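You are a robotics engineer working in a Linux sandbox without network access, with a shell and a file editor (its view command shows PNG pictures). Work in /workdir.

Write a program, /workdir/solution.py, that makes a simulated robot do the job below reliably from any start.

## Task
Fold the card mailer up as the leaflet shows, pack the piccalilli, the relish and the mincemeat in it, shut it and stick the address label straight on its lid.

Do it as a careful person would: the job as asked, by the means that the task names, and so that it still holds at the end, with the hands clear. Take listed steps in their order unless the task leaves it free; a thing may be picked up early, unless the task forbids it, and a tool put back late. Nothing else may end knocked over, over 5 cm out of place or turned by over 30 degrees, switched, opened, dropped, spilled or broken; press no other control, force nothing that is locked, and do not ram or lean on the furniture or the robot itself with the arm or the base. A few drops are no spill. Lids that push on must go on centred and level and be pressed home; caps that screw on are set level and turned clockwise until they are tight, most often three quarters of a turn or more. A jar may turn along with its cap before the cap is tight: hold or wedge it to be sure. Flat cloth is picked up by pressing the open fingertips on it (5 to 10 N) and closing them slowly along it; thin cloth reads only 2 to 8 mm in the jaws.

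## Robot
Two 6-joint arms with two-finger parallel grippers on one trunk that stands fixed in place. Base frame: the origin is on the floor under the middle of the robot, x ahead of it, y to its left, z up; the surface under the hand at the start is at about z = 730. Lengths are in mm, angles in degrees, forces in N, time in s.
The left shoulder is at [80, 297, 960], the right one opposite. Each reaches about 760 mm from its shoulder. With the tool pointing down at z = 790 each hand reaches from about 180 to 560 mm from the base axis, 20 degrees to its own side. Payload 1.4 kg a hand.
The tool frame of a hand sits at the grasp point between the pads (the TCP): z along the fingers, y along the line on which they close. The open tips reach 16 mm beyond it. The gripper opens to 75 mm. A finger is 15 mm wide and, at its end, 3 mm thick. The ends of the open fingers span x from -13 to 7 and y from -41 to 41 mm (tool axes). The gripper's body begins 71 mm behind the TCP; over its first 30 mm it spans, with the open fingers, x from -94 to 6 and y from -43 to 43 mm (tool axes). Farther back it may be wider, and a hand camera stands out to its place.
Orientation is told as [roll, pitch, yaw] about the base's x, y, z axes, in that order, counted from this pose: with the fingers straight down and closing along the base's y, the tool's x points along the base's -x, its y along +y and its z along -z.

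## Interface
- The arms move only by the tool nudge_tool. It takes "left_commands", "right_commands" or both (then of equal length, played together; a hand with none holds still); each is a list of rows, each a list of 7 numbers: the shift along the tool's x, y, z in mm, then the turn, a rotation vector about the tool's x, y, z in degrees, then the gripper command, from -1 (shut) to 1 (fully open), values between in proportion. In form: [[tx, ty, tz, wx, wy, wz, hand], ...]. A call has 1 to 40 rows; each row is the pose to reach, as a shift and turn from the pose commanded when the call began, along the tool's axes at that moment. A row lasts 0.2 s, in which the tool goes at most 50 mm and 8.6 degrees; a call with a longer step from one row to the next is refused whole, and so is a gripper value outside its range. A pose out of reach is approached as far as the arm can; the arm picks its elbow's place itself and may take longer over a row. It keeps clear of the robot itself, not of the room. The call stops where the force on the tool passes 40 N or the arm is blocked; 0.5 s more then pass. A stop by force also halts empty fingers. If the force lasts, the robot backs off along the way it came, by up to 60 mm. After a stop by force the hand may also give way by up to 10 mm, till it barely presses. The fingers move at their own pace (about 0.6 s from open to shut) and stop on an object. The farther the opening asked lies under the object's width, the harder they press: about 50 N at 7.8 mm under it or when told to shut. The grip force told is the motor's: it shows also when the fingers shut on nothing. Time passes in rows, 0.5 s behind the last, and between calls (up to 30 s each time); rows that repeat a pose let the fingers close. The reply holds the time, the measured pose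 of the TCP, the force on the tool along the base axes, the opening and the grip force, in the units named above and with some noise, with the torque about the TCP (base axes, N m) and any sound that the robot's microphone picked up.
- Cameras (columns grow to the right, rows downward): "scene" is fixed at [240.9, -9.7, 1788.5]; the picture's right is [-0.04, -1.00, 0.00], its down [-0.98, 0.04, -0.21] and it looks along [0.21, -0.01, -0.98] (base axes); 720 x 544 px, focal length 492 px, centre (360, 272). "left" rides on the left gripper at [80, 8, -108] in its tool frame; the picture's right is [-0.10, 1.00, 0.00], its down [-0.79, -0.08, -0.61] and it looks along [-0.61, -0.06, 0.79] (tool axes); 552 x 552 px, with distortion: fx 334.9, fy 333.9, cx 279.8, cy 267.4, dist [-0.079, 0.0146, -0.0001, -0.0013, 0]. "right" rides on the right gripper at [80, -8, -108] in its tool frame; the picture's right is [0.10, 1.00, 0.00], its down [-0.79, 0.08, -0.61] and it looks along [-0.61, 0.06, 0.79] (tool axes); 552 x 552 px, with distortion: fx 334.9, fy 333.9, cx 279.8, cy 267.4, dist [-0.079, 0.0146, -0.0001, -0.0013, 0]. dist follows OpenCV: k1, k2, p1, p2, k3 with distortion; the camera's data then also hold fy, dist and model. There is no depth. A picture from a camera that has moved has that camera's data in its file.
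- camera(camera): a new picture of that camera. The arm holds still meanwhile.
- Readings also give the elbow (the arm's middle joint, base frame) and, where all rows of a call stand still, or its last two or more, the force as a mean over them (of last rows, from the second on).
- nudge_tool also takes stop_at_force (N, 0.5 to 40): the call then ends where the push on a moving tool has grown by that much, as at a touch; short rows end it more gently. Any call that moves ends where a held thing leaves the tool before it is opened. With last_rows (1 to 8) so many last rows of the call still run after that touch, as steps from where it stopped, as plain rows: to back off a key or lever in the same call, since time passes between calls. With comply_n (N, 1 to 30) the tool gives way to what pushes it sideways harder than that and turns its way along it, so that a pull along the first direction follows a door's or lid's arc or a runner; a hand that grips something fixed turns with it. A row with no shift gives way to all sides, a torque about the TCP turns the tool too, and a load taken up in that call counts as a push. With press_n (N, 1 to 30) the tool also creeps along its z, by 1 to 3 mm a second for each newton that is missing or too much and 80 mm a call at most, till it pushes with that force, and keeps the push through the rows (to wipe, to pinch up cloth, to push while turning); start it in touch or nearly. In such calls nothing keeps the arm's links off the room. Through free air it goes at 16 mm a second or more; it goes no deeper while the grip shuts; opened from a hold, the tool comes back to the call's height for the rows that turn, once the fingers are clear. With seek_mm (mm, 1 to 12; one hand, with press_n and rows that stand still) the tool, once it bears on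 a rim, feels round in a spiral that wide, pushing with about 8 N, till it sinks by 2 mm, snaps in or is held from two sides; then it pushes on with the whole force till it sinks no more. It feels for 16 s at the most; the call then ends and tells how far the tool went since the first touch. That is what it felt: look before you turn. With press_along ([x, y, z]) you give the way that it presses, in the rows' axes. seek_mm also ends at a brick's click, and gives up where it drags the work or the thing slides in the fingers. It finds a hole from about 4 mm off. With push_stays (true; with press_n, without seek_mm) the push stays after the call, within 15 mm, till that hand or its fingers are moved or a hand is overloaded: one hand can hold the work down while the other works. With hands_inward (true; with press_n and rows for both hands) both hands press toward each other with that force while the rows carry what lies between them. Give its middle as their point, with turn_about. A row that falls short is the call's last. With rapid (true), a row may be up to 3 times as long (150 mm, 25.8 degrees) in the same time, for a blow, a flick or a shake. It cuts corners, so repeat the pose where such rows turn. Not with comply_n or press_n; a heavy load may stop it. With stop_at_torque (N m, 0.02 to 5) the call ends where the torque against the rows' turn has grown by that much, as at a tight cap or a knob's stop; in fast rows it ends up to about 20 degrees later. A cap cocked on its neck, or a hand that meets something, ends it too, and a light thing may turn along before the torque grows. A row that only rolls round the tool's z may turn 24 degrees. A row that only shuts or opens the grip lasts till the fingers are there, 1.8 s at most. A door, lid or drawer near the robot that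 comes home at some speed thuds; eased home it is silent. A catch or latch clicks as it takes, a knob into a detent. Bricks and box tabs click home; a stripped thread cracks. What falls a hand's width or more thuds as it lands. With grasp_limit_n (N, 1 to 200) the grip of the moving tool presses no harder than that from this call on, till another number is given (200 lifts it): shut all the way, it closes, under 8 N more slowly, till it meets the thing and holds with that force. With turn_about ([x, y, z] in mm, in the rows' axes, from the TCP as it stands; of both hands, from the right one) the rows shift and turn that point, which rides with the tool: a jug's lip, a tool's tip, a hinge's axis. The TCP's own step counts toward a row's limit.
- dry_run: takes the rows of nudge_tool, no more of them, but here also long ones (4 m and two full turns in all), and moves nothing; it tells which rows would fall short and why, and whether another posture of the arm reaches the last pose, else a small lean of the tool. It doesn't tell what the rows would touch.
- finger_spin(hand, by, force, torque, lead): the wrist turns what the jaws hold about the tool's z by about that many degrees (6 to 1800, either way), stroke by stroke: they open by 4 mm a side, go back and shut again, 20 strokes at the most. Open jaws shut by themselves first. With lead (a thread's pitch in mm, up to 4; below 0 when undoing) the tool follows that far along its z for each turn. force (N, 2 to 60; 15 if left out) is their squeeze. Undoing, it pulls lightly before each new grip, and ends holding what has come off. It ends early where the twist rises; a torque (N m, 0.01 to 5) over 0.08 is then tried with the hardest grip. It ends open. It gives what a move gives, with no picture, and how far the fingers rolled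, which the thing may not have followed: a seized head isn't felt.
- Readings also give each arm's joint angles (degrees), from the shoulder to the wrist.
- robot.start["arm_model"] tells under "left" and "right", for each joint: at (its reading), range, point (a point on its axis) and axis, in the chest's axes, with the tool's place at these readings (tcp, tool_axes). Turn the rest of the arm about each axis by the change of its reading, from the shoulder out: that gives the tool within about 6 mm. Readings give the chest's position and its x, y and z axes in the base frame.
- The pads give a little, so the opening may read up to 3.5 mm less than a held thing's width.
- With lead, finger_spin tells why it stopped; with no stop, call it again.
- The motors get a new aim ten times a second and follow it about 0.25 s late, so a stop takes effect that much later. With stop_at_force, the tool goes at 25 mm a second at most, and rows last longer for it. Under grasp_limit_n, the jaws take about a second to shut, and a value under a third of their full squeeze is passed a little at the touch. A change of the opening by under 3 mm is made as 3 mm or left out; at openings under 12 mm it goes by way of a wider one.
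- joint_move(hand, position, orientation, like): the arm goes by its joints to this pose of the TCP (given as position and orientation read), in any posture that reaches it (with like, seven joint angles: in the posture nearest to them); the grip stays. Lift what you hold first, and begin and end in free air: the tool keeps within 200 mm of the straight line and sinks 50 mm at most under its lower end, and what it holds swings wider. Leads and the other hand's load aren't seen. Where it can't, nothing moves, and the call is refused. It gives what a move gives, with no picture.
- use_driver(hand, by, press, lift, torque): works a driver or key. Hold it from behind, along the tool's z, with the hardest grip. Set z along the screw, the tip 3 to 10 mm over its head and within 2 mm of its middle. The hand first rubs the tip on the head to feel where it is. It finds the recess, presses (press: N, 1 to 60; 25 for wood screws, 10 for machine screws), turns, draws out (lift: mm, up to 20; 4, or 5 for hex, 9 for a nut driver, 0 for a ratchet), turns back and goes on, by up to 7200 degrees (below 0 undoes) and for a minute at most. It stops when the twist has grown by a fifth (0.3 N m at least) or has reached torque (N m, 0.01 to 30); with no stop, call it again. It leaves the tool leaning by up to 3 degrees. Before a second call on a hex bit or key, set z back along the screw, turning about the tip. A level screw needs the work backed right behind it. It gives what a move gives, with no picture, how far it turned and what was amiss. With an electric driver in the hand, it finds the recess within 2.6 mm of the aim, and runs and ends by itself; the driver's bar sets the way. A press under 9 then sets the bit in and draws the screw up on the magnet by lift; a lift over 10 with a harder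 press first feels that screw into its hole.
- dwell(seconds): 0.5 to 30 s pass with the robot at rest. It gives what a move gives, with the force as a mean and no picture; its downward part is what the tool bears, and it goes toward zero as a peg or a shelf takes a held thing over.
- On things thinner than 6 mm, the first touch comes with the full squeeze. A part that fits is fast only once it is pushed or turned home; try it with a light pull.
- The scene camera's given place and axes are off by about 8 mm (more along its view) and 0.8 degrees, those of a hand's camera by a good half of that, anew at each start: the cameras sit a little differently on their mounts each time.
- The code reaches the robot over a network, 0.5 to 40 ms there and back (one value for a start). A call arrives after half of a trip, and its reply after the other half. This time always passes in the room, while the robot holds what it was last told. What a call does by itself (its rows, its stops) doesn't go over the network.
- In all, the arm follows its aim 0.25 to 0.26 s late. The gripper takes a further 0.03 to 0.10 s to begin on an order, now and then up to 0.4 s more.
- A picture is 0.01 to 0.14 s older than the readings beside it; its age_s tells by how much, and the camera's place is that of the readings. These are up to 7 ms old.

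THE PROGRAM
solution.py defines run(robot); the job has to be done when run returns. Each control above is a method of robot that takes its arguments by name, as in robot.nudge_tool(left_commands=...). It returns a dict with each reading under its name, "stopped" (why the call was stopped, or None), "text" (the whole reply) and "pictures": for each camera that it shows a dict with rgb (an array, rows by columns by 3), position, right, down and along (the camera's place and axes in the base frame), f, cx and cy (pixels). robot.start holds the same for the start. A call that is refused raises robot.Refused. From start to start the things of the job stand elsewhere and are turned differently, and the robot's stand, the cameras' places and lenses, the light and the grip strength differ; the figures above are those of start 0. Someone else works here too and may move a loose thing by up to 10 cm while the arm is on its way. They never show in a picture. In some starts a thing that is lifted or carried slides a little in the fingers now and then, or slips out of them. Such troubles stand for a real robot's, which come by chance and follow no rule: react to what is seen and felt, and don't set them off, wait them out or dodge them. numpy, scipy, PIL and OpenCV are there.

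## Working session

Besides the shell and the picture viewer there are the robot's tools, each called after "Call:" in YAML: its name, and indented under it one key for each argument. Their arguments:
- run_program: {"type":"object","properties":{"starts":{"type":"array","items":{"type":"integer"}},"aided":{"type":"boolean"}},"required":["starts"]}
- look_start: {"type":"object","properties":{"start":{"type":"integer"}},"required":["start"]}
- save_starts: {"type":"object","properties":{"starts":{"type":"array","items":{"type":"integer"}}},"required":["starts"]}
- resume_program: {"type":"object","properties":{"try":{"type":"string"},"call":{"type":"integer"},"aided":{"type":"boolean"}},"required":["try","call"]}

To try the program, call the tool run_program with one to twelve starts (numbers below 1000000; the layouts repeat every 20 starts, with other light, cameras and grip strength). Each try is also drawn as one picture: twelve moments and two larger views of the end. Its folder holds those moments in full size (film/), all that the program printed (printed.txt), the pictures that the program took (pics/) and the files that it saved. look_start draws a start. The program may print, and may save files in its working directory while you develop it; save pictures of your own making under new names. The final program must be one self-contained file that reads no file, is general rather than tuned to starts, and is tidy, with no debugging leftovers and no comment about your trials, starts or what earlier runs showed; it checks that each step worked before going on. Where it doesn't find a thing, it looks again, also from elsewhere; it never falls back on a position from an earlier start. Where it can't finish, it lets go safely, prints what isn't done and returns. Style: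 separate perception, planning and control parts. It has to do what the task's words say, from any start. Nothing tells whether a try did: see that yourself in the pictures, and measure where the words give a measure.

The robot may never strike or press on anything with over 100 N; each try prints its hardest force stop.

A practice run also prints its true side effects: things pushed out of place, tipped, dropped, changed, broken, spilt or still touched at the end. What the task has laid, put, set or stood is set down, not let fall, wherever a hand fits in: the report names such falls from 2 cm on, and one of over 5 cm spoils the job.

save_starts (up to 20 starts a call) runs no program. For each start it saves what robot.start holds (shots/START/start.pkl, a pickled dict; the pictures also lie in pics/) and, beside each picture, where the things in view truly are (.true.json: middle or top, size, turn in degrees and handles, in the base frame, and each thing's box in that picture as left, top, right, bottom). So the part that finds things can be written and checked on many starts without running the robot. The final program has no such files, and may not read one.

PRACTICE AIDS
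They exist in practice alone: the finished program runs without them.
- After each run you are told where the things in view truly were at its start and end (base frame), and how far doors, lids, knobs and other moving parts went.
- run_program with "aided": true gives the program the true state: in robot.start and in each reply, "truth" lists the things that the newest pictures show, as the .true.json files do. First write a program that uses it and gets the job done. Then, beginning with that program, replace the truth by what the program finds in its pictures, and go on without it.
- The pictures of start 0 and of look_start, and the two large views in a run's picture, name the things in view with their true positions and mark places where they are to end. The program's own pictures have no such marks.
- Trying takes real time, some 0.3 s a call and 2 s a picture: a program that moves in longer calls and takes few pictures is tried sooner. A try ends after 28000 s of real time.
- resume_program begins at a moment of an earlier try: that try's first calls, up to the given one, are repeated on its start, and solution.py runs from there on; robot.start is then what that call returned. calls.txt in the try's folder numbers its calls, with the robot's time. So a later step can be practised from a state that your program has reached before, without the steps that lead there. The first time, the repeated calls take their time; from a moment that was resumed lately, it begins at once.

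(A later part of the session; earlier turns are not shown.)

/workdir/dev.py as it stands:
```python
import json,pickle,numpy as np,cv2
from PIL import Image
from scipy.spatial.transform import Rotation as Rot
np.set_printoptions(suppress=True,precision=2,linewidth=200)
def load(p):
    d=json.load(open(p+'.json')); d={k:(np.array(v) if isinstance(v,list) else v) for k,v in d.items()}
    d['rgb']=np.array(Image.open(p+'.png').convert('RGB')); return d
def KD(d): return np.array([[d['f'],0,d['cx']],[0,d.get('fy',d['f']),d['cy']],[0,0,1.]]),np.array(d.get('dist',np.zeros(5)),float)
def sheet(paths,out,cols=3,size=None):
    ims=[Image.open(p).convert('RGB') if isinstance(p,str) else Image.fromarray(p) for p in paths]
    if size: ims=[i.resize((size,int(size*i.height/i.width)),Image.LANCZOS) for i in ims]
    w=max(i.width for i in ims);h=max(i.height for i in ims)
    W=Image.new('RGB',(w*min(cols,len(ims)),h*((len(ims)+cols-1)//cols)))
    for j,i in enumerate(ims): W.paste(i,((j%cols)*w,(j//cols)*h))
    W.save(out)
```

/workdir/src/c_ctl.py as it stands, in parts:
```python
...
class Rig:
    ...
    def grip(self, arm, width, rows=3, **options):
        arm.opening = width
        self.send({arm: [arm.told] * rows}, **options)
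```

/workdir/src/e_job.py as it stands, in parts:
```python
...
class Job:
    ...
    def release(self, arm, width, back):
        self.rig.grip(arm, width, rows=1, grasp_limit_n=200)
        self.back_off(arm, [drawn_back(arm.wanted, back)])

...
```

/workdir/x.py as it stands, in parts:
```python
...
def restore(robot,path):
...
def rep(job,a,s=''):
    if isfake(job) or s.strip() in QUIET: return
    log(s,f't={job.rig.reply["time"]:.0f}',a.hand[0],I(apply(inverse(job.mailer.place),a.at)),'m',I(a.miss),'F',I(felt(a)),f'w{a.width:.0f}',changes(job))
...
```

```bash
cd /workdir && cat src/d_plan.py
```

```text
# ======================================================================
# Planning
# ======================================================================

BOARD_Z = 739.0
CARD_Z = BOARD_Z + 3.0


class Block:
    """A box-shaped obstacle."""

    def __init__(self, frame, xs, ys, zs):
        low, high = np.sort(np.array([xs, ys, zs], float), 1).T
        self.frame, self.half = frame @ pose(None, (low + high) / 2), (high - low) / 2

    def distance(self, points):
        d = np.abs((points - self.frame[:3, 3]) @ self.frame[:3, :3]) - self.half
        return np.sqrt(np.sum(np.maximum(d, 0) ** 2, -1)) + np.minimum(d.max(-1), 0)

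    def edges(self, spacing):
        axes = [np.linspace(-h, h, int(2 * h / spacing) + 2) for h in self.half]
        grid = np.stack(np.meshgrid(*axes), -1).reshape(-1, 3)
        return apply(self.frame, grid[(np.abs(grid) == self.half).sum(1) >= 2])


PLATFORM = Block(np.eye(4), (-200, 162), (-425, 425), (796, 856))
WRIST = vec(-44, 0, -150)
FINGER_SECTIONS = np.array([(16, -8, 7, 3.2), (4, -11, 7, 4), (-8, -16, 7, 6.5), (-20, -22, 7, 10), (-32, -32, 6, 14),
                            (-44, -48, 5, 19), (-56, -72, 4, 25), (-70, -86, 2, 28)], float)


BODY = np.array([[(-94, -43, -101), (6, 43, -71)], [(-74, -30, -196), (-14, 30, -101)],
                 [(64, -22, -126), (94, 22, -96)], [(0, -9, -122), (70, 9, -108)]], np.float32)


def hand_blocks(tool, width):
    blocks = [Block(tool, (-94, 6), (-43, 43), (-101, -71)), Block(tool, (-74, -14), (-30, 30), (-196, -101)),
              Block(tool, (64, 94), (-22, 22), (-126, -96)), Block(tool, (0, 70), (-9, 9), (-122, -108))]
    for side in (-1, 1):
        for (z0, *_), (z1, x0, x1, thick) in zip(FINGER_SECTIONS[[0, 2, 4]], FINGER_SECTIONS[[1, 3, 6]]):
            blocks.append(Block(tool, (x0, x1), (side * width / 2, side * (width / 2 + thick)), (z0, z1 - 12)))
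    return blocks


def finger_points(width):
    return np.array([(x, side * (width / 2 + y), z) for z, x0, x1, thick in FINGER_SECTIONS
                     for x in (x0, x1) for y in (0, thick) for side in (-1, 1)])


BODY_POINTS = np.vstack([block.edges(24) for block in hand_blocks(np.eye(4), 0)[:4]])


@lru_cache(None)
def hand_points(width):
    return np.vstack([finger_points(width), BODY_POINTS])


def platform_gap(tool, width=75.0):
    """How far the hand stays from the platform that carries the arms."""
    return PLATFORM.distance(apply(tool, hand_points(width))).min()


def box_distance(points, low, high):
    total = 0
    for p, a, b in zip(points, low, high):
        total = total + np.square(np.maximum(np.maximum(a - p, p - b), 0))
    return np.sqrt(total)


def room_wanted(z):
    """The clearance that a part of the hand should keep: none at the fingertips."""
    return np.clip(0.14 * (6 - z), 0, 12)


def hand_gaps(tools, width, cloud):
    """For each tool pose, by how much the fingers, and the hand's body, clear these points."""
    turns, places = tools[:, :3, :3].astype(np.float32), tools[:, :3, 3].astype(np.float32)
    near = cloud[np.linalg.norm(cloud - places.mean(0), axis=1) < 235 + np.ptp(places, axis=0).max()]
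    if not len(near):
        return np.full((2, len(tools)), 99.0)
    x, y, z = np.moveaxis((near.astype(np.float32) - places[:, None]) @ turns, -1, 0)
    y = np.abs(y)
    depth, low_x, _, thick = FINGER_SECTIONS[::-1].T
    outside = np.stack([np.maximum(np.interp(z, depth, low_x) - x, x - 7) * 0.9,
                        np.maximum(width / 2 - y, y - width / 2 - np.interp(z, depth, thick)),
                        np.maximum(z - 16, -71 - z)])
    gap = np.linalg.norm(np.maximum(outside, 0), axis=0) + np.minimum(outside.max(0), 0)
    return (gap - room_wanted(z)).min(1), np.min([box_distance((x, y, z), *ends).min(1) for ends in BODY], 0)


def ball_gaps(balls, points, radii=0.0):
    """For each set of an arm's balls, by how much it clears these points or balls."""
    squares = (np.sum(balls ** 2, -1)[..., None] + np.sum(points ** 2, -1)[..., None, :]
               - 2 * balls @ np.swapaxes(points, -1, -2))
    apart = np.sqrt(np.abs(squares))
    return (apart - Kinematics.RADII[:, None] - radii).min((1, 2))


def spread(tools, width):
    return hand_points(width) @ tools[:, :3, :3].transpose(0, 2, 1) + tools[:, None, :3, 3]


def arms_margin(arm, tools, width, other):
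    """For each tool pose, by how much the arm clears the other arm."""
    balls, points, found = arm.kin.forearm(tools), spread(tools, width), []
    for theirs, hand in zip(other.arm.kin.forearm(other.tools), spread(other.tools, other.width)):
        tips, body = hand_gaps(tools, width, hand)
        found += [tips - 6, body - 15, ball_gaps(balls, hand) - 21, ball_gaps(theirs[None], points) - 21,
                  ball_gaps(balls, theirs, Kinematics.RADII) - 22]
    return np.min(found, 0)


class Room:
    """What a hand has to keep clear of: the mailer in one or more shapes, and points on other things."""

    def __init__(self, mailers, things):
        cloud = np.vstack([mailer.cloud() for mailer in mailers] + [things])
        self.cloud = cloud[np.unique(np.round(cloud / 6), axis=0, return_index=True)[1]]
        self.sheets = list({(name, frame.round(1).tobytes()): (PANELS[name], inverse(frame))
                            for mailer in mailers for name, frame in mailer.frames.items()}.values())

    def pierced(self, tools, width):
        """For each tool pose, whether a finger's shank goes through the card."""
        lines = np.array([[(x0, side * (width / 2 + 2), 6), (x1, side * (width / 2 + 6), -70)]
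                          for side in (-1, 1) for x0, x1 in ((4, 2), (-7, -50))])
        found = np.zeros((len(tools), len(lines)), bool)
        for panel, back in self.sheets:
            local = back @ tools
            a, b = np.einsum("nij,lkj->knli", local[:, :3, :3], lines) + local[:, None, :3, 3] + Z * THICK / 2
            through = a[..., 2] * b[..., 2] < 0
            a, b = a[through], b[through]
            found[through] |= panel.covers(a + (b - a) * a[:, 2:] / (a - b)[:, 2:])
        return found.any(1)


def margins(arm, tools, width, room, other=None):
    """For each tool pose, by how much the fingers, and the rest of the arm, clear all things."""
    depths, points, balls = hand_points(width)[:, 2], spread(tools, width), arm.kin.forearm(tools)
    above = points[..., 2] - BOARD_Z - room_wanted(depths)
    fingers, body = hand_gaps(tools, width, room.cloud)
    fingers = np.minimum(fingers, above[:, depths > -60].min(1)) - 8 * room.pierced(tools, width)
    rest = [body - 12, above[:, depths <= -60].min(1), PLATFORM.distance(points).min(1) - 8,
            (PLATFORM.distance(balls) - Kinematics.RADII).min(1) - 14, ball_gaps(balls, room.cloud[::5]) - 16]
    if other is not None:
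        rest.append(arms_margin(arm, tools, width, other))
    return np.array([fingers, np.min(rest, 0)])


def nearness(margin):
    return np.where(margin < -8, np.inf, 0.1 * np.maximum(10 - margin, 0) ** 2)


def strain(arm, tools, width, room, push=0 * Z):
    """What speaks against each tool pose: nearness to things and to the joints' limits."""
    slack = arm.kin.slack(arm.cal.solve(tools))
    cost = np.where(slack < 4, np.inf, 0.05 * np.maximum(20 - slack, 0) ** 2)
    able = np.flatnonzero(np.isfinite(cost))
    for part in np.array_split(able, len(able) // 100 + 1) if len(able) else ():
        fingers, rest = margins(arm, tools[part], width, room)
        rest = np.minimum(rest, PLATFORM.distance(spread(arm.straining(tools[part], push)[1], width)).min(1) - 12)
        cost[part] += 1.5 * np.maximum(-fingers, 0) ** 2 + nearness(rest)
    return cost


def shifted(tool, by):
    return pose(None, by) @ tool


def drawn_back(tool, by):
    return tool @ pose(None, -by * Z)


def postures(spins, leans, headings):
    """All these ways of holding the hand."""
    return np.array([tool_axes(spin, lean, toward) for spin in spins for lean in leans
                     for toward in (headings if lean else headings[:1])])


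def lean_of(turns):
    return np.degrees(np.arccos(np.clip(-turns[..., 2, 2], -1, 1)))


def fingertip(width, finger, depth=0.0):
    """The middle of one finger (1 or -1), or of both together (0), so far back from its end, in the tool's frame."""
    return vec(0, finger * (width / 2 + 1.6), 16 - depth)


Stance = namedtuple("Stance", "arm tools width")
Touch = namedtuple("Touch", "point into mailer push width finger depth liking", defaults=(0 * Z, 0.0, 0, 0.0, None))


def tip_first(finger, into, beyond=0 * Z, most=0.0):
    """A liking for postures in which a finger meets a face with its end: its shank leans away from the face, or out
    beyond its edge."""
    def cost(turns):
        dx, dy, dz = (into @ turns).T
        back = np.maximum(finger * dy, 0) if finger else np.abs(dy)
        bulge = 0.39 * np.maximum(-dx, 0) + 0.23 * back - dz + 0.3 * np.minimum(turns[:, :, 2] @ beyond, 0)
        return np.where(bulge <= most, 50 * np.maximum(bulge + 0.15 - most, 0) ** 2, np.inf)
    return cost


def touching(turns, touch):
    """The tool poses, with these axes, in which the finger bears on a point, pushing along a direction."""
    into = np.asarray(touch.into, float)
    reach = np.abs(into @ turns) @ vec(7.5, 1.6 if touch.finger else 3.2 + touch.width / 2, 0)
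    tools = np.tile(np.eye(4), (len(turns), 1, 1))
    tools[:, :3, :3] = turns
    tools[:, :3, 3] = touch.point - reach[:, None] * into - turns @ fingertip(touch.width, touch.finger, touch.depth)
    return tools


class Stroke:
    """The ways in which a hand can go through a row of touches, turning by so much at most from one to the next."""

    def __init__(self, arm, touches, turns, things, upright=0.002, turning=35):
        self.arm, self.touches, self.turning = arm, touches, turning
        self.options = []
        for touch in touches:
            cost = upright * lean_of(turns) ** 2 + (touch.liking(turns) if touch.liking else 0)
            tools, cost = touching(turns, touch)[np.isfinite(cost)], cost[np.isfinite(cost)]
            room = Room([touch.mailer], things)
            cost = cost + strain(arm, tools, touch.width, room, touch.push)
            if touch is touches[0]:
                cost = cost + 0.3 * strain(arm, drawn_back(tools, 40), touch.width, room)
            best = np.argsort(cost)[:min(160, np.isfinite(cost).sum())]
            if not len(best):
                raise Trouble(f"the {arm.hand} hand has no room at {np.round(touch.point)}")
            self.options.append((tools[best], cost[best]))

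    def best(self, other=None):
        """The best tool pose for each touch, beside the other arm, and their cost."""
        total, came_from, before = None, [], None
        for touch, (tools, cost) in zip(self.touches, self.options):
            if other is not None:
                cost = cost + nearness(np.minimum(*(arms_margin(self.arm, poses, touch.width, other)
                                                    for poses in self.arm.straining(tools, touch.push))))
            if before is not None:
                trace = np.einsum("aij,bij->ab", before[:, :3, :3], tools[:, :3, :3])
                between = np.degrees(np.arccos(np.clip((trace - 1) / 2, -1, 1)))
                ways = total[:, None] + np.where(between <= self.turning, 0.004 * between ** 2, np.inf)
                came_from.append(ways.argmin(0))
                cost = cost + ways.min(0)
            total, before = cost, tools
        chosen = [int(total.argmin())]
        for step in came_from[::-1]:
            chosen.append(step[chosen[-1]])
        return [tools[i] for (tools, _), i in zip(self.options, chosen[::-1])], total.min() / math.sqrt(len(chosen))


Holds = namedtuple("Holds", "tools prices force width")


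def pressing(mailer, name, xs, ys, force):
    """Ways of holding a panel down with the fingertips, at a price that grows away from the mailer's middle."""
    spots = [(x, y) for x in xs for y in ys]
    tools = np.concatenate([touching(HOLDING, Touch(mailer.point(name, x, y, 0), -Z, None)) for x, y in spots])
    prices = np.repeat([0.003 * (x * x + (abs(y) - min(np.abs(ys))) ** 2) for x, y in spots], len(HOLDING))
    return Holds(tools, prices + 0.012 * lean_of(tools[:, :3, :3]) ** 2, force, 0.0)


def by_front_wall(mailer, ys, force):
    """Ways of gripping the upright front wall from above."""
    turns = gripping(mailer.direction("base", X), -Z, range(-40, 41, 8))
    tools = np.concatenate([touching(turns, Touch(mailer.point("base", -51.5, y, 19), 0 * Z, None)) for y in ys])
    return Holds(tools, 0.004 * lean_of(tools[:, :3, :3]) ** 2, force, 8.0)


def holding_poses(arm, holds, room, count=14):
    """Good and unlike poses among the holds, with their costs."""
    tools = holds.tools
    cost = holds.prices + strain(arm, shifted(tools, 3 * Z), holds.width, room, -holds.force * Z)
    wrists, found = tools[:, :3, :3] @ WRIST + tools[:, :3, 3], []
    while len(found) < count and cost.min() < 150:
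        best = (cost - 0.03 * len(found) * arm.side * wrists[:, 1]).argmin()
        found.append((tools[best], cost[best]))
        cost[(np.linalg.norm(wrists - wrists[best], axis=1) < 30) & (tools[:, :3, 0] @ tools[best, :3, 0] > 0.6)] = np.inf
    return found


def plan_route(arm, goal, width, room, other):
    """Poses that lead through free air to the goal: the shortest way through a web of poses around its two ends."""
    start, pace = arm.wanted, vec(2, 2, 1.5, 1, 1, 0.7)
    ends = np.array([start, goal])
    at_ends = margins(arm, ends, width, room, other)
    rng = np.random.default_rng(0)
    web = [start, goal, park_pose(arm)]
    web += [shifted(end @ pose(None, -back * Z), up * Z) for end in ends for back in (0, 25, 60) for up in (1, 30, 80)]
    for _ in range(260):
        aside = vec(rng.uniform(-110, 40), arm.side * rng.uniform(-30, 170), rng.uniform(0, 220)) * rng.uniform(0.1, 1)
        between = blend(start, goal, np.clip(rng.uniform(-0.6, 1.6), 0, 1))
        web.append(shifted(between @ twist(np.r_[0, 0, -rng.uniform(0, 50), rng.normal(0, 8, 3)]), aside))
    angles = arm.cal.solve(np.array(web))
    angles = np.vstack([angles[:2], angles[2:][arm.kin.slack(angles[2:]) > 3]])

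    def sampled(a, b, step):
        return arm.cal.tool(np.linspace(a, b, int(np.abs((b - a) * pace).max() / step) + 2)[1:])

    def clear(path, wanted):
        far = np.linalg.norm(path[:, None, :3, 3] - ends[:, :3, 3], axis=2)
        least = np.minimum((at_ends[:, None] - 2 + 0.01 * wanted[0] * far).min(2), wanted[:, None])
        return np.all(margins(arm, path, width, room, other) >= least, 0)

    for wanted in (vec(14, 6), vec(6, 0), vec(2, -5)):
        nodes = angles[clear(arm.cal.tool(angles), wanted)]
        lengths = np.linalg.norm((nodes[:, None] - nodes) * pace, axis=2) + 3
        checked = np.zeros(lengths.shape, bool)
        for tried in range(260):
            totals, before = dijkstra(lengths ** (1 + tried / 150), indices=1, return_predecessors=True)
            if not np.isfinite(totals[0]):
                break
            path, i = [], 0
            while i != 1:
                j = before[i]
                if not (checked[i, j] or all(clear(sampled(nodes[i], nodes[j], step), wanted).all() for step in (14, 2))):
                    lengths[i, j] = lengths[j, i] = 0
                    break
                checked[i, j] = True
                path, i = path + list(sampled(nodes[i], nodes[j], 5)), j
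            else:
                return path
    raise Trouble(f"the {arm.hand} hand finds no free way to {np.round(goal[:3, 3])}")


def bearing(arm, point):
    return math.degrees(math.atan2(point[1] - arm.kin.base[1], point[0] - arm.kin.base[0]))


def park_pose(arm):
    return pose(tool_axes(arm.side * 45, 10, arm.side * 45), (270, arm.side * 510, 950))


def survey_poses(arm, blank):
    """Varied poses from which the hand's camera sees the blank."""
    rng = np.random.default_rng(0)
    poses = []
    for _ in range(4000):
        aim = apply(blank, np.r_[rng.uniform(-10, 70), rng.uniform(-50, 50), 0])
        way = bearing(arm, aim)
        axes = tool_axes(way + rng.uniform(-105, 105), rng.uniform(0, 50), way + rng.uniform(-110, 110))
        sight = axes @ unit((-0.38, 0, 0.92))
        tool = pose(axes, aim - sight * rng.uniform(190, 300) - axes @ vec(80, 0, -108))
        if (sight[2] < -0.65 and arm.kin.slack(arm.cal.solve(tool)) > 5 and platform_gap(tool) > 25
                and apply(tool, hand_points(75))[:, 2].min() > BOARD_Z + 65):
            poses.append(tool)
    angles = np.array([arm.cal.solve(t) for t in poses]) / (15, 20, 25, 30, 25, 50)
    chosen = [int(np.linalg.norm(angles - np.median(angles, 0), axis=1).argmin())]
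    while len(chosen) < min(14, len(poses)):
        chosen.append(int(np.linalg.norm(angles[:, None] - angles[chosen], axis=2).min(1).argmax()))
    order = [chosen.pop(0)]
    while chosen:
        order.append(chosen.pop(int(np.linalg.norm(angles[chosen] - angles[order[-1]], axis=1).argmin())))
    return [poses[i] for i in order]


ANY_WAY = postures(range(-180, 180, 20), (0, 12, 22, 32, 45, 58), range(0, 360, 20))
HOLDING = postures(range(-180, 180, 30), (0, 10, 20, 30, 40), range(0, 360, 30))


def springs_back_to(angle):
    """Where a crease comes to rest after it was folded so far."""
    return max(0.6 * (angle - 10), 0.0)


CREASE_MOMENT = {"front wall": 260.0, "back wall": 260.0, "lid": 230.0, "tuck flap": 210.0, "ear": 25.0, "wing": 125.0,
                 "outer wall": 150.0, "wall top": 140.0}


def face_touch(mailer, name, flat, force=0.0, gap=0.0, **finger):
    """A touch on a panel's outer face, or so far short of it."""
    point, into = mailer.on_face(name, *flat)
    return Touch(point - gap * into, into, mailer, force * into, **finger)


def gripping(normal, along, leans, tilts=(0,)):
    """Ways of holding the hand that close along a face's normal: leant within the face, and tilted out of it."""
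    return np.array([turn(np.cross(normal, along), tilt) @ np.c_[np.cross(y, z), y, z]
                     for z in (turn(normal, lean) @ along for lean in leans) for y in (normal, -normal) for tilt in tilts])


def pad_toward(finger, direction, within):
    """A liking for postures in which this finger's pad faces a direction."""
    def cost(turns):
        off = np.degrees(np.arccos(np.clip(-finger * turns[:, :, 1] @ direction, -1, 1)))
        return np.where(off <= within, 0.002 * off ** 2, np.inf)
    return cost


def front_wall_stroke(mailer, y, finger, top):
    """An open finger's pad takes the raised edge of the front wall and carries it over."""
    rest, ahead = mailer.angles["front wall"], mailer.direction("base", X)
    hand = dict(width=70.0, finger=finger, liking=pad_toward(finger, ahead, 30))
    touches = []
    for angle in [rest, rest, *np.linspace(rest, 75, 6)[1:], *np.linspace(75, top, 6)[1:]]:
        bent = mailer.bent({"front wall": angle})
        moment = CREASE_MOMENT["front wall"] * min((angle - rest) / 18, 1)
        if angle > 85:
            touches.append(face_touch(bent, "front wall", (-88, y), moment / 52.5, **hand))
            continue
        edge, normal = bent.on_face("front wall", -104, y)
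        push = normal * moment / 52.5
        lacking = max(np.interp(angle, (rest, 30, 60), (3.5, 8, 3)) - push @ ahead, 0)
        push = push + bent.direction("front wall", X) * lacking / np.cos(np.radians(angle))
        depth = min(edge[2] - BOARD_Z - 1.5, np.interp(angle, (40, 75), (9, 15)))
        touches.append(Touch(edge, ahead, bent, push, depth=depth, **hand))
    return [touches[0]._replace(point=touches[0].point - 13 * ahead, push=-2.5 * Z)] + touches[1:]


def tipped(mailer, angle):
    """The mailer tipped up about the foot of its front wall."""
    return mailer.moved(mailer.place @ about(vec(-51.5, 0, -THICK), -Y, angle))


def lid_touch(mailer, finger, depth, force=2.0, short=(0, 0)):
    """An open finger's pad under the right edge of the lid, where the tuck flap begins."""
    point, normal = mailer.on_face("tuck flap", 214, -74.7 - short[0])
    facing, across = pad_toward(finger, normal, 50), mailer.direction("base", Y)
    return Touch(point - short[1] * normal, normal, mailer, force * normal, 60.0, finger, depth,
                 lambda turns: np.where(turns[:, :, 2] @ across > 0.58, facing(turns), np.inf))


def back_wall_stroke(mailer, finger, angles):
    return [lid_touch(mailer.bent({"back wall": angle, "lid": min(angle / 2.5, 9)}), finger, min(10 + angle / 3, 28))
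            for angle in angles]


def lid_push(mailer, spot, top):
    """The shut fingers push the raised lid from behind, near its crease, and so fold the back wall."""
    rest, touches = mailer.angles["back wall"], []
    for angle in [rest, *np.linspace(rest, top, int((top - rest) / 14) + 2)[1:]]:
        bent = mailer.bent({"back wall": angle})
        liking = tip_first(0, bent.direction("lid", Z), most=0.3)
        force = 3 * (angle - rest) / (spot[0] - 51.5)
        touches.append(face_touch(bent, "lid", spot, force, 0 if touches else 12, liking=liking))
    return touches


def bearing_low(touch, name, foot, most):
    """The touch with a liking for postures that bear far from the panel's crease and near the crease at its parent's
    foot, so that the parent does not give way instead."""
    panel, depths = PANELS[name], np.arange(16, -36, -3)
    _, low_x, _, thick = (np.interp(-depths, -FINGER_SECTIONS[:, 0], column) for column in FINGER_SECTIONS.T)
    edges = np.vstack([np.c_[x + 0 * depths, touch.finger * (touch.width / 2 + y * thick), depths]
                       for x in (low_x, 7) for y in (0, 1)])

    def cost(turns):
        tools = inverse(touch.mailer.frames[name]) @ touching(turns, touch)
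        points = edges @ tools[:, :3, :3].transpose(0, 2, 1) + tools[:, None, :3, 3]
        depth = np.where(panel.covers(points.reshape(-1, 3)).reshape(len(turns), -1), points[..., 2] + THICK, -99)
        levers = (np.abs(points[..., 0]) - foot) / np.maximum((points - panel.hinge) @ panel.outward - 4, 1)
        ratio = np.average(levers, 1, np.exp(depth - depth.max(1, keepdims=True)))
        return np.where((ratio < most) & (depth.max(1) < 9), 12 * (ratio / most) ** 4 + 0.1 * depth.max(1) ** 2, np.inf)
    return touch._replace(liking=cost)


def ear_stroke(mailer, side, end, top):
    """An open finger goes behind an ear and swings it in."""
    name, s, e = f"{side} {end} ear", SIDES[side], 1 if end == "back" else -1
    rest, touches = mailer.angles[name], []
    for angle in np.linspace(rest, top, int((top - rest) / 26) + 2):
        bent = mailer.bent({name: angle, end + " wall": np.interp(angle, (50, 150), (78, 62))})
        spot = (e * np.interp(angle, (0, 90), (69, 66)), s * 117)
        touch = face_touch(bent, name, spot, CREASE_MOMENT["ear"] / 30 * (angle - rest) / 110, width=44.0, finger=-s * e)
        touches.append(bearing_low(touch, name, 51.5, 1.15))
    first = touches[0]
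    overhang = (first.mailer.point(name, e * 98, s * 112, 0) - mailer.point(name, e * 98, s * 112, 0)) @ first.into
    back = unit(first.into * (1, 1, 0)) * (9 + max(overhang, 0))
    return [first._replace(point=first.point - back, mailer=mailer)] + touches


def rolled(mailer, side, outer, roll):
    return mailer.bent({side + " outer wall": outer, side + " wall top": roll / 2, side + " inner wall": roll / 2})


def heeled(mailer, side, angle):
    """The mailer with one side raised, resting on the end of the other side's flap or on that side's wall."""
    s = SIDES[side]
    far = 92 if mailer.angles[other_side(side) + " outer wall"] > 45 else 202
    return mailer.moved(mailer.place @ about(vec(0, -s * far, -THICK), s * X, angle))


def side_touches(mailer, side, x, steps):
    """Touches of the outer finger at a side flap. A step gives the fingertip's place (out, up), the hand's lean and
    opening, its inward force, and the angles that the flap then has."""
    s = SIDES[side]
    inward = mailer.direction("base", -s * Y)

    def leaning(angle):
        def cost(turns):
            off = np.degrees(np.arcsin(-s * turns[:, 2, 1])) - angle
            return np.where((s * turns[:, :, 1] @ inward < 0) & (np.abs(off) < 3), 0.1 * off ** 2, np.inf)
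        return cost

    return [Touch(mailer.point("base", x, s * out, up), 0 * Z, rolled(mailer, side, outer, roll),
                  force * unit(inward * max(90 - roll, 0) - 40 * Z), width,
                  s, 0.0, leaning(lean)) for out, up, lean, width, force, outer, roll in steps]


ROLL_SIDE = ((184, 6, 52, 0, 0, 30, 0), (128, 10, 52, 0, 0, 27, 30), (134, 15, 52, 24, 0, 52, 20),
             (134, 22, 52, 44, 0, 74, 20), (126, 29, 52, 56, 0, 86, 20), (105, 28, 52, 52, 1.5, 90, 55),
             (97, 27, 44, 41, 2, 90, 85), (95, 26, 28, 34, 3, 90, 115), (95, 23, 12, 28, 4, 90, 140),
             (95, 18, 0, 21, 4, 90, 160), (95, 10, 0, 13, 4, 90, 175))
```

```bash
cd /workdir && cat src/e_job.py; cat lib.py last.sh sh.py
```

```text
# ======================================================================
# The job
# ======================================================================

class Job:
    def __init__(self, robot):
        self.rig = Rig(robot)
        self.left, self.right = self.rig.left, self.rig.right
        self.box = None

    def park(self, *arms):
        self.rig.play({arm: by_joints(arm, arm.wanted, park_pose(arm)) for arm in arms})

    def survey(self):
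        rig = self.rig
        self.park(self.left, self.right)
        scene = View(rig.robot.camera(camera="scene")["pictures"]["scene"])
        blank, _ = find_blank(scene, CARD_Z, (360, -60), 240, np.arange(-10, 10.1, 2))
        for arm in (self.left, self.right):
            views = []
            for tool in survey_poses(arm, blank):
                rig.travel(arm, tool)
                views.append(rig.look(arm))
                arm.cal.add(views[-1], arm.q, arm.lead, blank)
            ends = [finger_tip(views, arm.cal.given_mount, end) for end in Calibration.FINGER_ENDS]
            if all(e is not None for e in ends):
                arm.cal.ends = (views[0], np.array(ends))
            self.park(arm)
        self.box = calibrate([self.left.cal, self.right.cal], blank)
        for arm in (self.left, self.right):
            arm.wanted = arm.pose

    # ------------------------------------------------------------------ moving and holding

    def stance(self, arm):
        return Stance(arm, arm.straining(arm.wanted, arm.push), arm.opening)

    def go(self, arm, goal, width):
        path = plan_route(arm, goal, width, Room([self.mailer], self.things()), self.stance(self.rig.other(arm)))
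        arm.opening, arm.trim = width, np.zeros(6)
        self.rig.play({arm: path}, rest=1)

    def stow(self, arm):
        self.go(arm, park_pose(arm), arm.opening)

    def stroke(self, arm, touches, turns=ANY_WAY, **ways):
        return Stroke(arm, touches, turns, self.things(), **ways)

    def plan_hold(self, strokes, holds):
        """The pose of the hand that holds the mailer down, and the poses of the other hand's strokes beside it."""
        holder = self.rig.other(strokes[0].arm)
        holder.tip = fingertip(0, 0)
        room = Room([touch.mailer for stroke in strokes for touch in stroke.touches], self.things())
        best = (np.inf, None, None)
        for hold, cost in holding_poses(holder, holds, room):
            if cost < best[0]:
                stance = Stance(holder, holder.straining(hold, -holds.force * Z), holds.width)
                paths, costs = zip(*(stroke.best(stance) for stroke in strokes))
                best = min(best, (cost + sum(costs), hold, paths), key=lambda plan: plan[0])
        if best[1] is None:
            raise Trouble("there is no room for both hands at the mailer")
        self.note("hold", holder, best[0], [best[1]])
        for path in best[2]:
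            self.note("push", strokes[0].arm, 0, path)
        return best[1:]

    def hold(self, arm, tool, force):
        arm.tip = fingertip(0, 0)
        self.go(arm, shifted(tool, 22 * Z), 0)
        self.rig.drive(arm, [shifted(tool, 4 * Z), tool, tool], [0 * Z, -Z, -force * Z])

    def let_go(self, arm, away=25 * Z):
        arm.trim = np.zeros(6)
        self.rig.drive(arm, [arm.wanted, shifted(arm.wanted, away)], [0 * Z, 0 * Z], rest=0)

    def reach(self, arm, touches, tools, step=12.0):
        """Moves a finger through these touches."""
        arm.tip, arm.opening = fingertip(touches[-1].width, touches[-1].finger, touches[-1].depth), touches[-1].width
        self.rig.drive(arm, tools, [t.push for t in touches], step)

    def sweep(self, arm, touches, tools, step=9.0):
        """Pushes a panel through these touches, as hard as it takes to keep to the way."""
        for touch, tool in zip(touches, tools):
            self.reach(arm, [touch], [tool], step)
            self.report(arm, " s")
            if np.linalg.norm(arm.miss) > 2:
                arm.insist()

    def set_crease(self, arm, seconds):
        """Holds a fold for a while, so that it springs back less."""
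        self.rig.drive(arm, [arm.wanted], [arm.push])
        self.rig.note(self.rig.robot.dwell(seconds=seconds))
        self.report(arm, "set")

    def back_off(self, arm, tools, step=18.0):
        arm.trim = np.zeros(6)
        self.rig.drive(arm, tools, np.zeros((len(tools), 3)), step, rest=0)

    # ------------------------------------------------------------------ folding the tray

    def raise_front_edge(self):
        """Pinches the flat front wall between its edge and the floor, and rolls the hand to lift the edge."""
        rig, arm, place = self.rig, self.right, self.mailer.place

        def tool(roll, x, z):
            axes = turn(Y, roll) @ tool_axes(90)
            return place @ pose(axes, vec(x, -35, z) - axes @ arm.tip)

        arm.tip = fingertip(75, -1)
        self.go(arm, tool(-2.5, -33, 25), 75)
        rig.move(arm, tool(-2.5, -33, 7), step=8)
        rig.settle(arm)
        rig.drive(arm, [tool(-2.5, -33, 0), tool(-3, -33, 0)], [0 * Z, -14 * Z], step=3)
        arm.tip = fingertip(67, -1)
        rig.move(arm, tool(-3, -35, 0), width=67, push=-26 * Z)
        arm.tip = fingertip(65, -1)
        rig.move(arm, tool(-3, -37, 0), width=52, push=-26 * Z, grasp_limit_n=17, rest=5)
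        arm.tip = fingertip(arm.width, -1)
        rig.drive(arm, [tool(26, -37, 0)], [-26 * Z], swing=2)
        rig.move(arm, tool(26, -35, 0), width=75, push=-14 * Z, grasp_limit_n=200)
        self.let_go(arm)

    def fold_front_wall(self):
        arm, holder, mailer = self.right, self.left, self.mailer
        touches = front_wall_stroke(mailer, -42, 1, 141)
        turns = gripping(mailer.direction("base", X), -Z, range(-32, 33, 8), (-5, -9))
        hold, (tools,) = self.plan_hold([self.stroke(arm, touches, turns, upright=0.008, turning=10)],
                                        pressing(mailer, "base", (12, 20), (25, 40, 55), 28))
        self.make_room(arm, tools[:1])
        self.go(arm, shifted(tools[0], 25 * Z), 70)
        self.hold(holder, hold, 28)
        self.reach(arm, touches[:1], tools[:1], 8)
        self.reach(arm, touches[1:2], tools[1:2], 6)
        self.reach(arm, touches[2:6], tools[2:6], 6)
        self.sweep(arm, touches[6:], tools[6:], 6)
        self.set_crease(arm, 10)
        self.back_off(arm, tools[-2:5:-1] + [shifted(tools[6], 40 * Z)])
        self.let_go(holder)

    def raise_lid(self):
        """One hand presses the raised front edge down, which tips the lid up; the other goes under the lid."""
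        rig, arm, holder, mailer = self.rig, self.right, self.left, self.mailer
        low, high = (tipped(mailer, angle).bent({"front wall": angle}) for angle in (5, mailer.angles["front wall"]))
        touches = [lid_touch(low, -1, 10, 0, (28, 3)), lid_touch(low, -1, 12, 0, (0, 3))]
        touches += back_wall_stroke(mailer, -1, (15, 30, 48, 66, 88))
        hold, (tools,) = self.plan_hold([self.stroke(arm, touches, turning=30)],
                                        pressing(mailer, "base", (-15, 5, 25), (0, 25, 50), 24))
        press, _ = holding_poses(holder, pressing(high, "front wall", (-90,), (30,), 8), Room([high], self.things()), 1)[0]
        self.go(arm, shifted(tools[0], 12 * Z), 60)
        self.hold(holder, press, 8)
        self.reach(arm, touches[:2], tools[:2], 8)
        self.let_go(holder)
        self.mailer = tipped(mailer, 5)
        self.hold(holder, hold, 24)
        self.reach(arm, touches[2:], tools[2:])
        self.back_off(arm, tools[-2:2:-1] + [drawn_back(tools[3], 50)])
        self.let_go(holder)
        self.mailer = mailer

    def fold_back_wall(self):
        arm, holder, mailer = self.right, self.left, self.mailer
        lifting = back_wall_stroke(mailer, -1, np.linspace(mailer.angles["back wall"] - 14, 125, 7))
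        pushing = lid_push(mailer.bent({"back wall": 64}), (120, -62), 147)
        hold, (first, second) = self.plan_hold([self.stroke(arm, touches, turning=30) for touches in (lifting, pushing)],
                                               pressing(mailer, "left outer wall", (-20, 0), (160, 180), 28))
        self.go(arm, drawn_back(first[0], 50), 60)
        self.hold(holder, hold, 28)
        self.reach(arm, lifting[:4], first[:4])
        self.sweep(arm, lifting[4:], first[4:], 12)
        self.set_crease(arm, 4)
        self.back_off(arm, first[-2:1:-1] + [drawn_back(first[2], 55)])
        self.report(arm, "off")
        self.mailer = pushing[0].mailer
        self.go(arm, drawn_back(second[0], 40), 0)
        self.reach(arm, pushing[:1], second[:1])
        self.sweep(arm, pushing[1:-1], second[1:-1])
        arm.trim = np.zeros(6)
        self.reach(arm, [pushing[-1]._replace(push=8 * unit(pushing[-1].into - Z))], second[-1:])
        self.set_crease(arm, 14)
        self.back_off(arm, second[-2::-1] + [drawn_back(second[0], 40)])
        self.let_go(holder)

    def make_room(self, arm, tools):
        """Stows the other arm if it stands in the way."""
        other = self.rig.other(arm)
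        if arms_margin(arm, np.array(tools), 75.0, self.stance(other)).min() < 15:
            self.stow(other)

    def release(self, arm, width, back):
        self.rig.grip(arm, width, rows=1, grasp_limit_n=200)
        self.back_off(arm, [drawn_back(arm.wanted, back)])

    def fold_ears(self, side):
        arm = self.rig.arms[side]
        holder, mailer = self.rig.other(arm), self.mailer
        strokes = [ear_stroke(mailer, side, end, 150) for end in ("front", "back")]
        holds = pressing(mailer, "base", (-20, 0, 20), holder.side * vec(0, 25, 50), 16)
        hold, paths = self.plan_hold([self.stroke(arm, touches) for touches in strokes], holds)
        self.make_room(arm, paths[0][:1])
        self.go(arm, drawn_back(paths[0][0], 50), 44)
        self.hold(holder, hold, 16)
        for end, touches, tools in zip(("front", "back"), strokes, paths):
            self.go(arm, drawn_back(tools[0], 50), 44)
            self.reach(arm, touches[:1], tools[:1])
            self.reach(arm, touches[1:5], tools[1:5], 9)
            self.sweep(arm, touches[5:], tools[5:])
            self.set_crease(arm, 3)
            self.back_off(arm, tools[-2:3:-1] + [drawn_back(tools[4], 50)])
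            self.report(arm, "off")
            self.mailer = self.mailer.bent({f"{side} {end} ear": 85})
        self.let_go(holder)

    def take_wall(self, arm, tool):
        """Grips the front wall, which sets it upright."""
        mailer = self.mailer
        arm.tip = fingertip(0, 0)
        astride = shifted(tool, mailer.direction("base", -X) * 24 * math.cos(math.radians(mailer.angles["front wall"])))
        self.go(arm, drawn_back(astride, 55), 56)
        self.rig.drive(arm, [astride], [0 * Z])
        self.rig.move(arm, tool, width=20, step=4)
        self.rig.grip(arm, 0, grasp_limit_n=32)
        self.mailer = mailer.bent({"front wall": 90})
        self.report(arm, "took")

    def carry(self, arm, place, force=0.0):
        """Moves the mailer, which this hand holds, to a place."""
        self.rig.drive(arm, [place @ inverse(self.mailer.place) @ arm.wanted], [-force * Z], step=8, swing=2)
        self.mailer = self.mailer.moved(place)
        self.report(arm, "carry")

    def fold_side_wall(self, side):
        arm = self.rig.arms[side]
        rig, holder, mailer = self.rig, self.rig.other(arm), self.mailer.bent({"front wall": 90})
        righting = lid_push(mailer, (135, arm.side * 55), 90)
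        rolling = side_touches(mailer.bent({"back wall": 84}), side, -22, ROLL_SIDE)
        turns = gripping(mailer.direction("base", Y), -Z, range(-40, 41, 5), range(-56, 57, 4))
        strokes = [self.stroke(arm, righting), self.stroke(arm, rolling, turns, turning=22)]
        hold, (first, second) = self.plan_hold(strokes, by_front_wall(mailer, holder.side * vec(24, 36, 48), 6))
        self.make_room(holder, [hold])
        self.take_wall(holder, hold)
        self.go(arm, drawn_back(first[0], 40), 0)
        self.reach(arm, righting[:1], first[:1])
        self.sweep(arm, righting[1:], first[1:])
        self.back_off(arm, [first[0], drawn_back(first[0], 40)])
        self.mailer = self.mailer.bent({"back wall": 84})
        self.carry(holder, heeled(mailer, side, 8.5).place)
        self.go(arm, drawn_back(second[0], 55), 0)
        self.reach(arm, rolling[:2], second[:2])
        self.carry(holder, mailer.place, 4)
        self.checkpoint("back")
        second = [shifted(t, vec(5, 6, 0)) for t in second]
        for touch, tool in zip(rolling[2:], second[2:]):
            self.reach(arm, [touch], [tool], 8)
            self.report(arm, "roll")
        rig.grip(arm, 0, grasp_limit_n=10)
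        self.report(arm, "squeeze")
        self.checkpoint("squeezed")
        self.release(arm, 30, 50)
        self.report(arm, "released")
        rig.move(holder, holder.wanted)
        self.release(holder, 30, 50)
import glob
for _f in sorted(glob.glob('/workdir/src/*.py')): exec(compile(open(_f).read(),_f,'exec'))
np.set_printoptions(suppress=True,precision=1,linewidth=200)
cd /workdir; d=$(ls -d runs/* | tail -1); echo $d; cat $d/log.txt
import sys,glob
from dev import *
d=sorted(glob.glob('runs/*'))[-1] if len(sys.argv)<4 else sys.argv[3]
sheet(sorted(glob.glob(d+'/'+sys.argv[1]))[:12],'v/s.png',3,int(sys.argv[2]) if len(sys.argv)>2 else 420)
```

Call:
resume_program:
  try: "053_start2"
  call: 105
  aided: true

```text
start 2: the program ran to its end; ended at 531 s after 105 calls; force stops 0; side effects: parcel right roll is still touched; parcel right inner is still touched; picture: runs/060_start2/film.png
truly, at the start (base frame, mm): card mailer middle [347.0, -30.0, 740.0], turned -90.0 degrees; piccalilli middle [340.0, 287.0, 758.0], turned 177.0 degrees; card mailer inside top [351.0, -30.0, 742.0], turned -90.0 degrees; relish middle [282.0, 208.0, 758.0], turned -91.0 degrees; mincemeat middle [600.0, 274.0, 758.0], turned -96.0 degrees; address label middle [461.0, -365.0, 814.0], turned -90.0 degrees; card mailer left inner wall middle [348.0, 147.0, 740.0], turned to -0.0 degrees (shut 90.0, open 0.0); card mailer right outer wall middle [346.0, -147.0, 740.0], turned to 0.0 degrees (shut 90.0, open 0.0); card mailer right front ear middle [270.0, -139.0, 740.0], turned to -0.0 degrees (shut 90.0, open 0.0); card mailer front wall middle [269.0, -29.0, 740.0], turned to 0.0 degrees (shut 90.0, open 0.0); card mailer right wall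 top middle [346.0, -177.0, 740.0], turned to -0.0 degrees (shut 90.0, open 0.0); card mailer left wall top middle [348.0, 118.0, 740.0], turned to -0.0 degrees (shut 90.0, open 0.0); card mailer right inner wall middle [346.0, -206.0, 740.0], turned to -0.0 degrees (shut 90.0, open 0.0); card mailer right back ear middle [423.0, -140.0, 740.0], turned to 0.0 degrees (shut 90.0, open 0.0); card mailer left outer wall middle [347.0, 88.0, 740.0], turned to 0.0 degrees (shut 90.0, open 0.0); card mailer back wall middle [425.0, -30.0, 740.0], turned to -0.0 degrees (shut 90.0, open 0.0)
truly, at the end (base frame, mm): card mailer middle [358.0, -24.0, 740.0], turned -92.0 degrees; card mailer inside top [362.0, -24.0, 742.0], turned -92.0 degrees; relish middle [282.0, 208.0, 758.0], turned -91.0 degrees; mincemeat middle [601.0, 274.0, 758.0], turned -96.0 degrees; address label middle [461.0, -365.0, 814.0], turned -90.0 degrees; card mailer right front ear middle [323.0, -111.0, 769.0], turned to 88.6 degrees (shut 90.0, open 0.0); card mailer left front ear middle [328.0, 64.0, 769.0], turned to 91.7 degrees (shut 90.0, open 0.0); card mailer right inner wall middle [356.0, -100.0, 795.0], turned to 50.8 degrees (shut 90.0, open 0.0); card mailer right wall top middle [355.0, -128.0, 794.0], turned to 58.6 degrees (shut 90.0, open 0.0); card mailer right outer wall middle [356.0, -122.0, 766.0], turned to 72.6 degrees (shut 90.0, open 0.0); card mailer right back ear middle [388.0, -113.0, 768.0], turned to 88.1 degrees (shut 90.0, open 0.0); card mailer left back ear middle [392.0, 63.0, 768.0], turned to 89.7 degrees (shut 90.0, open 0.0); card mailer left outer wall middle [362.0, 94.0, 741.0], turned to 1.0 degrees (shut 90.0, open 0.0); card mailer front wall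 middle [303.0, -22.0, 766.0], turned to 81.9 degrees (shut 90.0, open 0.0); card mailer right lid wing middle [416.0, -124.0, 844.0], turned to 0.0 degrees (shut 90.0, open 0.0); card mailer left wall top middle [363.0, 124.0, 742.0], turned to 1.3 degrees (shut 90.0, open 0.0)
truly, parts that move: card mailer left inner wall turns from 90 (shut) to 0 (open) degrees: -0 at the start, -0 to 1.3 on the way, 1.3 at the end; card mailer right outer wall turns from 90 (shut) to 0 (open) degrees: 0 at the start, 0 to 90.8 on the way, 72.6 at the end; card mailer right front ear turns from 90 (shut) to 0 (open) degrees: -0 at the start, -0.9 to 153.4 on the way, 88.6 at the end; card mailer front wall turns from 90 (shut) to 0 (open) degrees: 0 at the start, 0 to 90.8 on the way, 81.9 at the end; card mailer right wall top turns from 90 (shut) to 0 (open) degrees: -0 at the start, -0.2 to 94.3 on the way, 58.6 at the end; card mailer left wall top turns from 90 (shut) to 0 (open) degrees: -0 at the start, -0.3 to 1.3 on the way, 1.3 at the end; card mailer right inner wall turns from 90 (shut) to 0 (open) degrees: -0 at the start, -0 to 92.1 on the way, 50.8 at the end; card mailer right back ear turns from 90 (shut) to 0 (open) degrees: 0 at the start, -18.1 to 151.7 on the way, 88.1 at the end
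```

```bash
cd /workdir && sh last.sh | grep -v "^   [hp]"
```

```text
runs/060_start2
set t=305 r -50,-76,126 m 0,-2,1 F 1,2,-5 w60 M[348,-29,741] y-90 t0 fw=82 lid=7
off t=309 r 133,-115,174 m 4,-2,-3 F -1,0,0 w60 M[348,-29,740] bw=68
set t=340 r -4,-61,39 m -1,1,-1 F -3,0,-7 w0 M[347,-29,740] bw=144 lbe=-18 lid=8 rbe=-18
observe 0.0 M[347, -29, 741] y-90 t0 bw=85 lbe=-7 lid=2 rbe=-7
SAVED b 060_start2 128
set t=381 r -43,-59,22 m -2,5,2 F 0,-2,2 w44 bw=85 fw=70 rbe=-7 rfe=153
off t=383 r -28,-117,68 m 5,5,2 F -1,-1,0 w44 fw=69 rfe=89
set t=404 r 41,-64,18 m -2,-1,-2 F 0,1,0 w44 bw=67 fw=70 rbe=152 rfe=96
off t=408 r 37,-127,63 m 6,2,-2 F -1,-1,2 w44 rbe=88 rfe=89
observe 0.0 M[347, -29, 740] y-90 t0 bw=67 fw=70 rbe=88 rfe=89
set t=442 l -46,67,20 m -6,1,-2 F 0,0,0 w44 lbe=-7 lfe=159
off t=444 l -28,119,66 m 6,-2,-1 F -1,1,1 w44 lfe=92
set t=462 l 48,49,27 m 5,-14,8 F 1,0,-2 w44 M[352,-31,740] y-93 bw=69 lbe=157
off t=465 l 37,129,63 m 6,1,-2 F -1,0,0 w44 lbe=90
observe -2.3 M[352, -31, 740] y-93 t0 bw=69 fw=70 lbe=90 lfe=92 rbe=88 rfe=89
SAVED c 060_start2 176
took t=485 l -49,47,20 m 3,-1,1 F 0,0,-1 w2 M[358,-30,741] bw=70 fw=90
carry t=498 l -52,54,13 m -1,5,-6 F 0,0,2 w2 M[355,-21,758] y-92 t8 bw=85 fw=86 low=4
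carry t=508 l -49,53,21 m 3,5,2 F 0,-3,-9 w2 M[358,-23,740] y-91 t0 fw=90 riw=8 row=32 rwt=9
SAVED back 060_start2 190
roll t=509 r -12,-131,13 m 5,-4,-2 F -1,1,0 w24 M[358,-23,741] riw=2 row=51 rwt=2
roll t=510 r -19,-133,15 m -2,-5,-7 F 0,1,1 w44 fw=91 row=71
roll t=512 r -20,-125,24 m -3,-5,-5 F 0,1,0 w56 M[358,-23,740] fw=90 rbe=89 row=87
roll t=513 r -26,-108,23 m -9,-8,-5 F 1,7,-5 w52 rbe=93 rfe=96 riw=9 row=91 rwt=32
roll t=514 r -25,-94,25 m -8,-3,-2 F 1,3,-6 w42 rfe=99 riw=8 rwt=81
roll t=516 r -22,-87,29 m -5,2,3 F 1,1,-8 w34 rbe=96 rfe=90 riw=20 row=90 rwt=90
   call 197 nudge_tool stopped in row 3 (right hand): the held thing left the tool; the commanded pose is now the measured one
roll t=521 r -20,-86,23 m -3,3,0 F 1,0,-5 w28 rbe=94 riw=52 rwt=92
roll t=522 r -19,-85,20 m -1,4,2 F 1,0,-6 w21 rbe=90 rfe=89 riw=66 row=89 rwt=94
roll t=524 r -19,-83,20 m -1,6,10 F 3,0,-12 w16 rfe=90 riw=92 row=90 rwt=76
squeeze t=525 r -19,-83,20 m -1,6,10 F 3,0,-12 w16 
SAVED squeezed 060_start2 204
released t=527 r -30,-88,54 m 4,1,-3 F -1,0,3 w30 M[358,-24,740] y-92 rbe=88 rfe=89 riw=52 row=78 rwt=58
observe -1.7 M[358, -24, 740] y-92 t0 fw=82 lbe=90 lfe=92 rbe=88 rfe=89 riw=51 row=73 rwt=59
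SAVED right 060_start2 210
```

View /workdir/runs/060_start2/film.png

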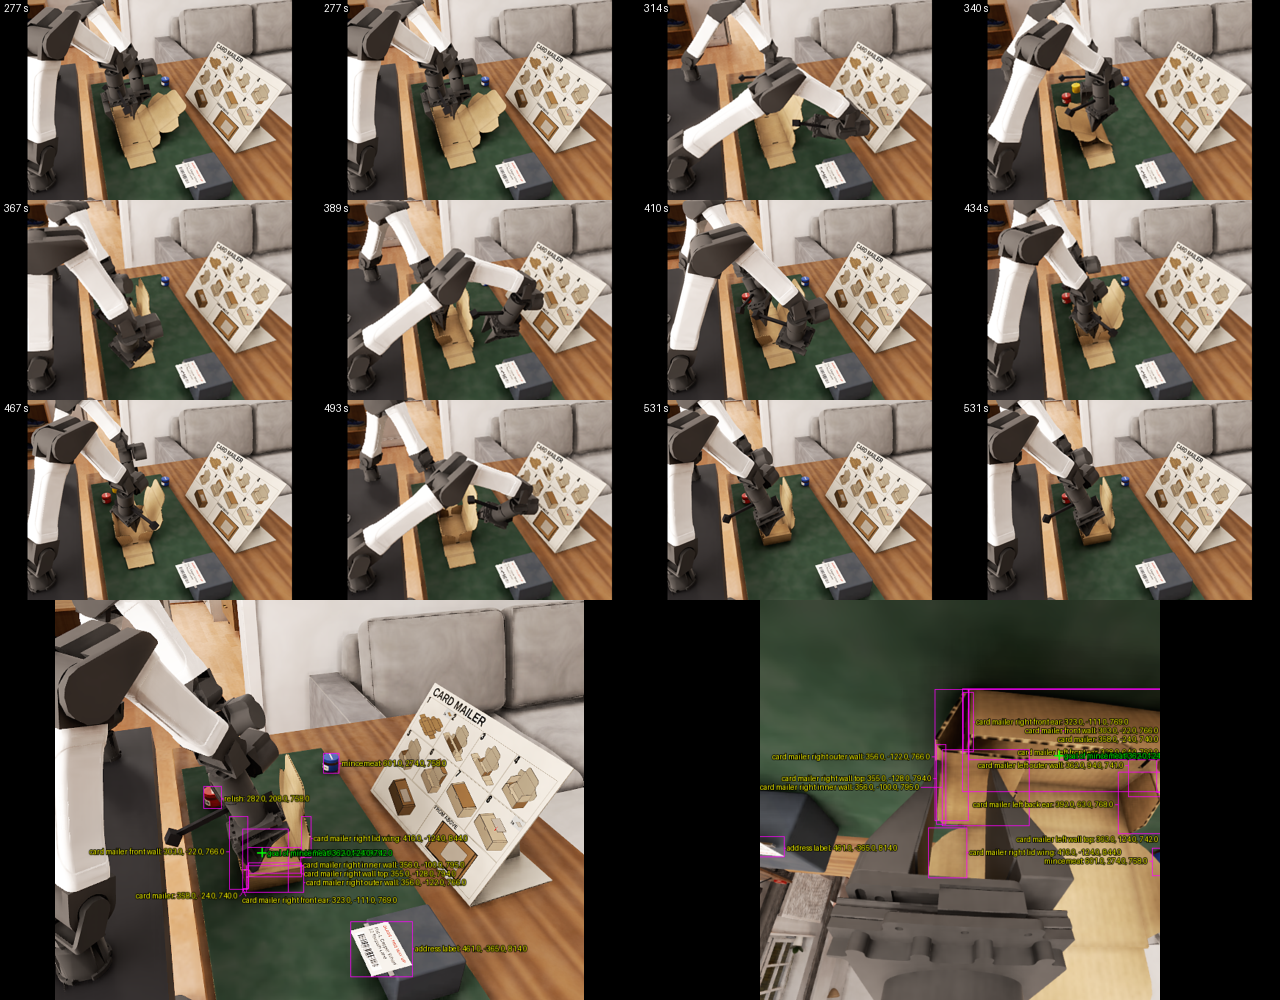

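```bash
cd /workdir && cat > solution.py <<'E'
import sys; sys.path.insert(0,'/workdir')
from x import *
def run(robot):
    job=self=restore(robot,'060_start2/squeezed'); rig=job.rig; arm=job.right
    for f in (16,24,35,50):
        rig.grip(arm,0,grasp_limit_n=f,rows=5); rep(job,arm,f'sq{f}')
    self.release(arm,30,50); rep(job,arm,'rel')
if __name__=='__main__': run(None)
E
python solution.py
```

```text
(no output)
```

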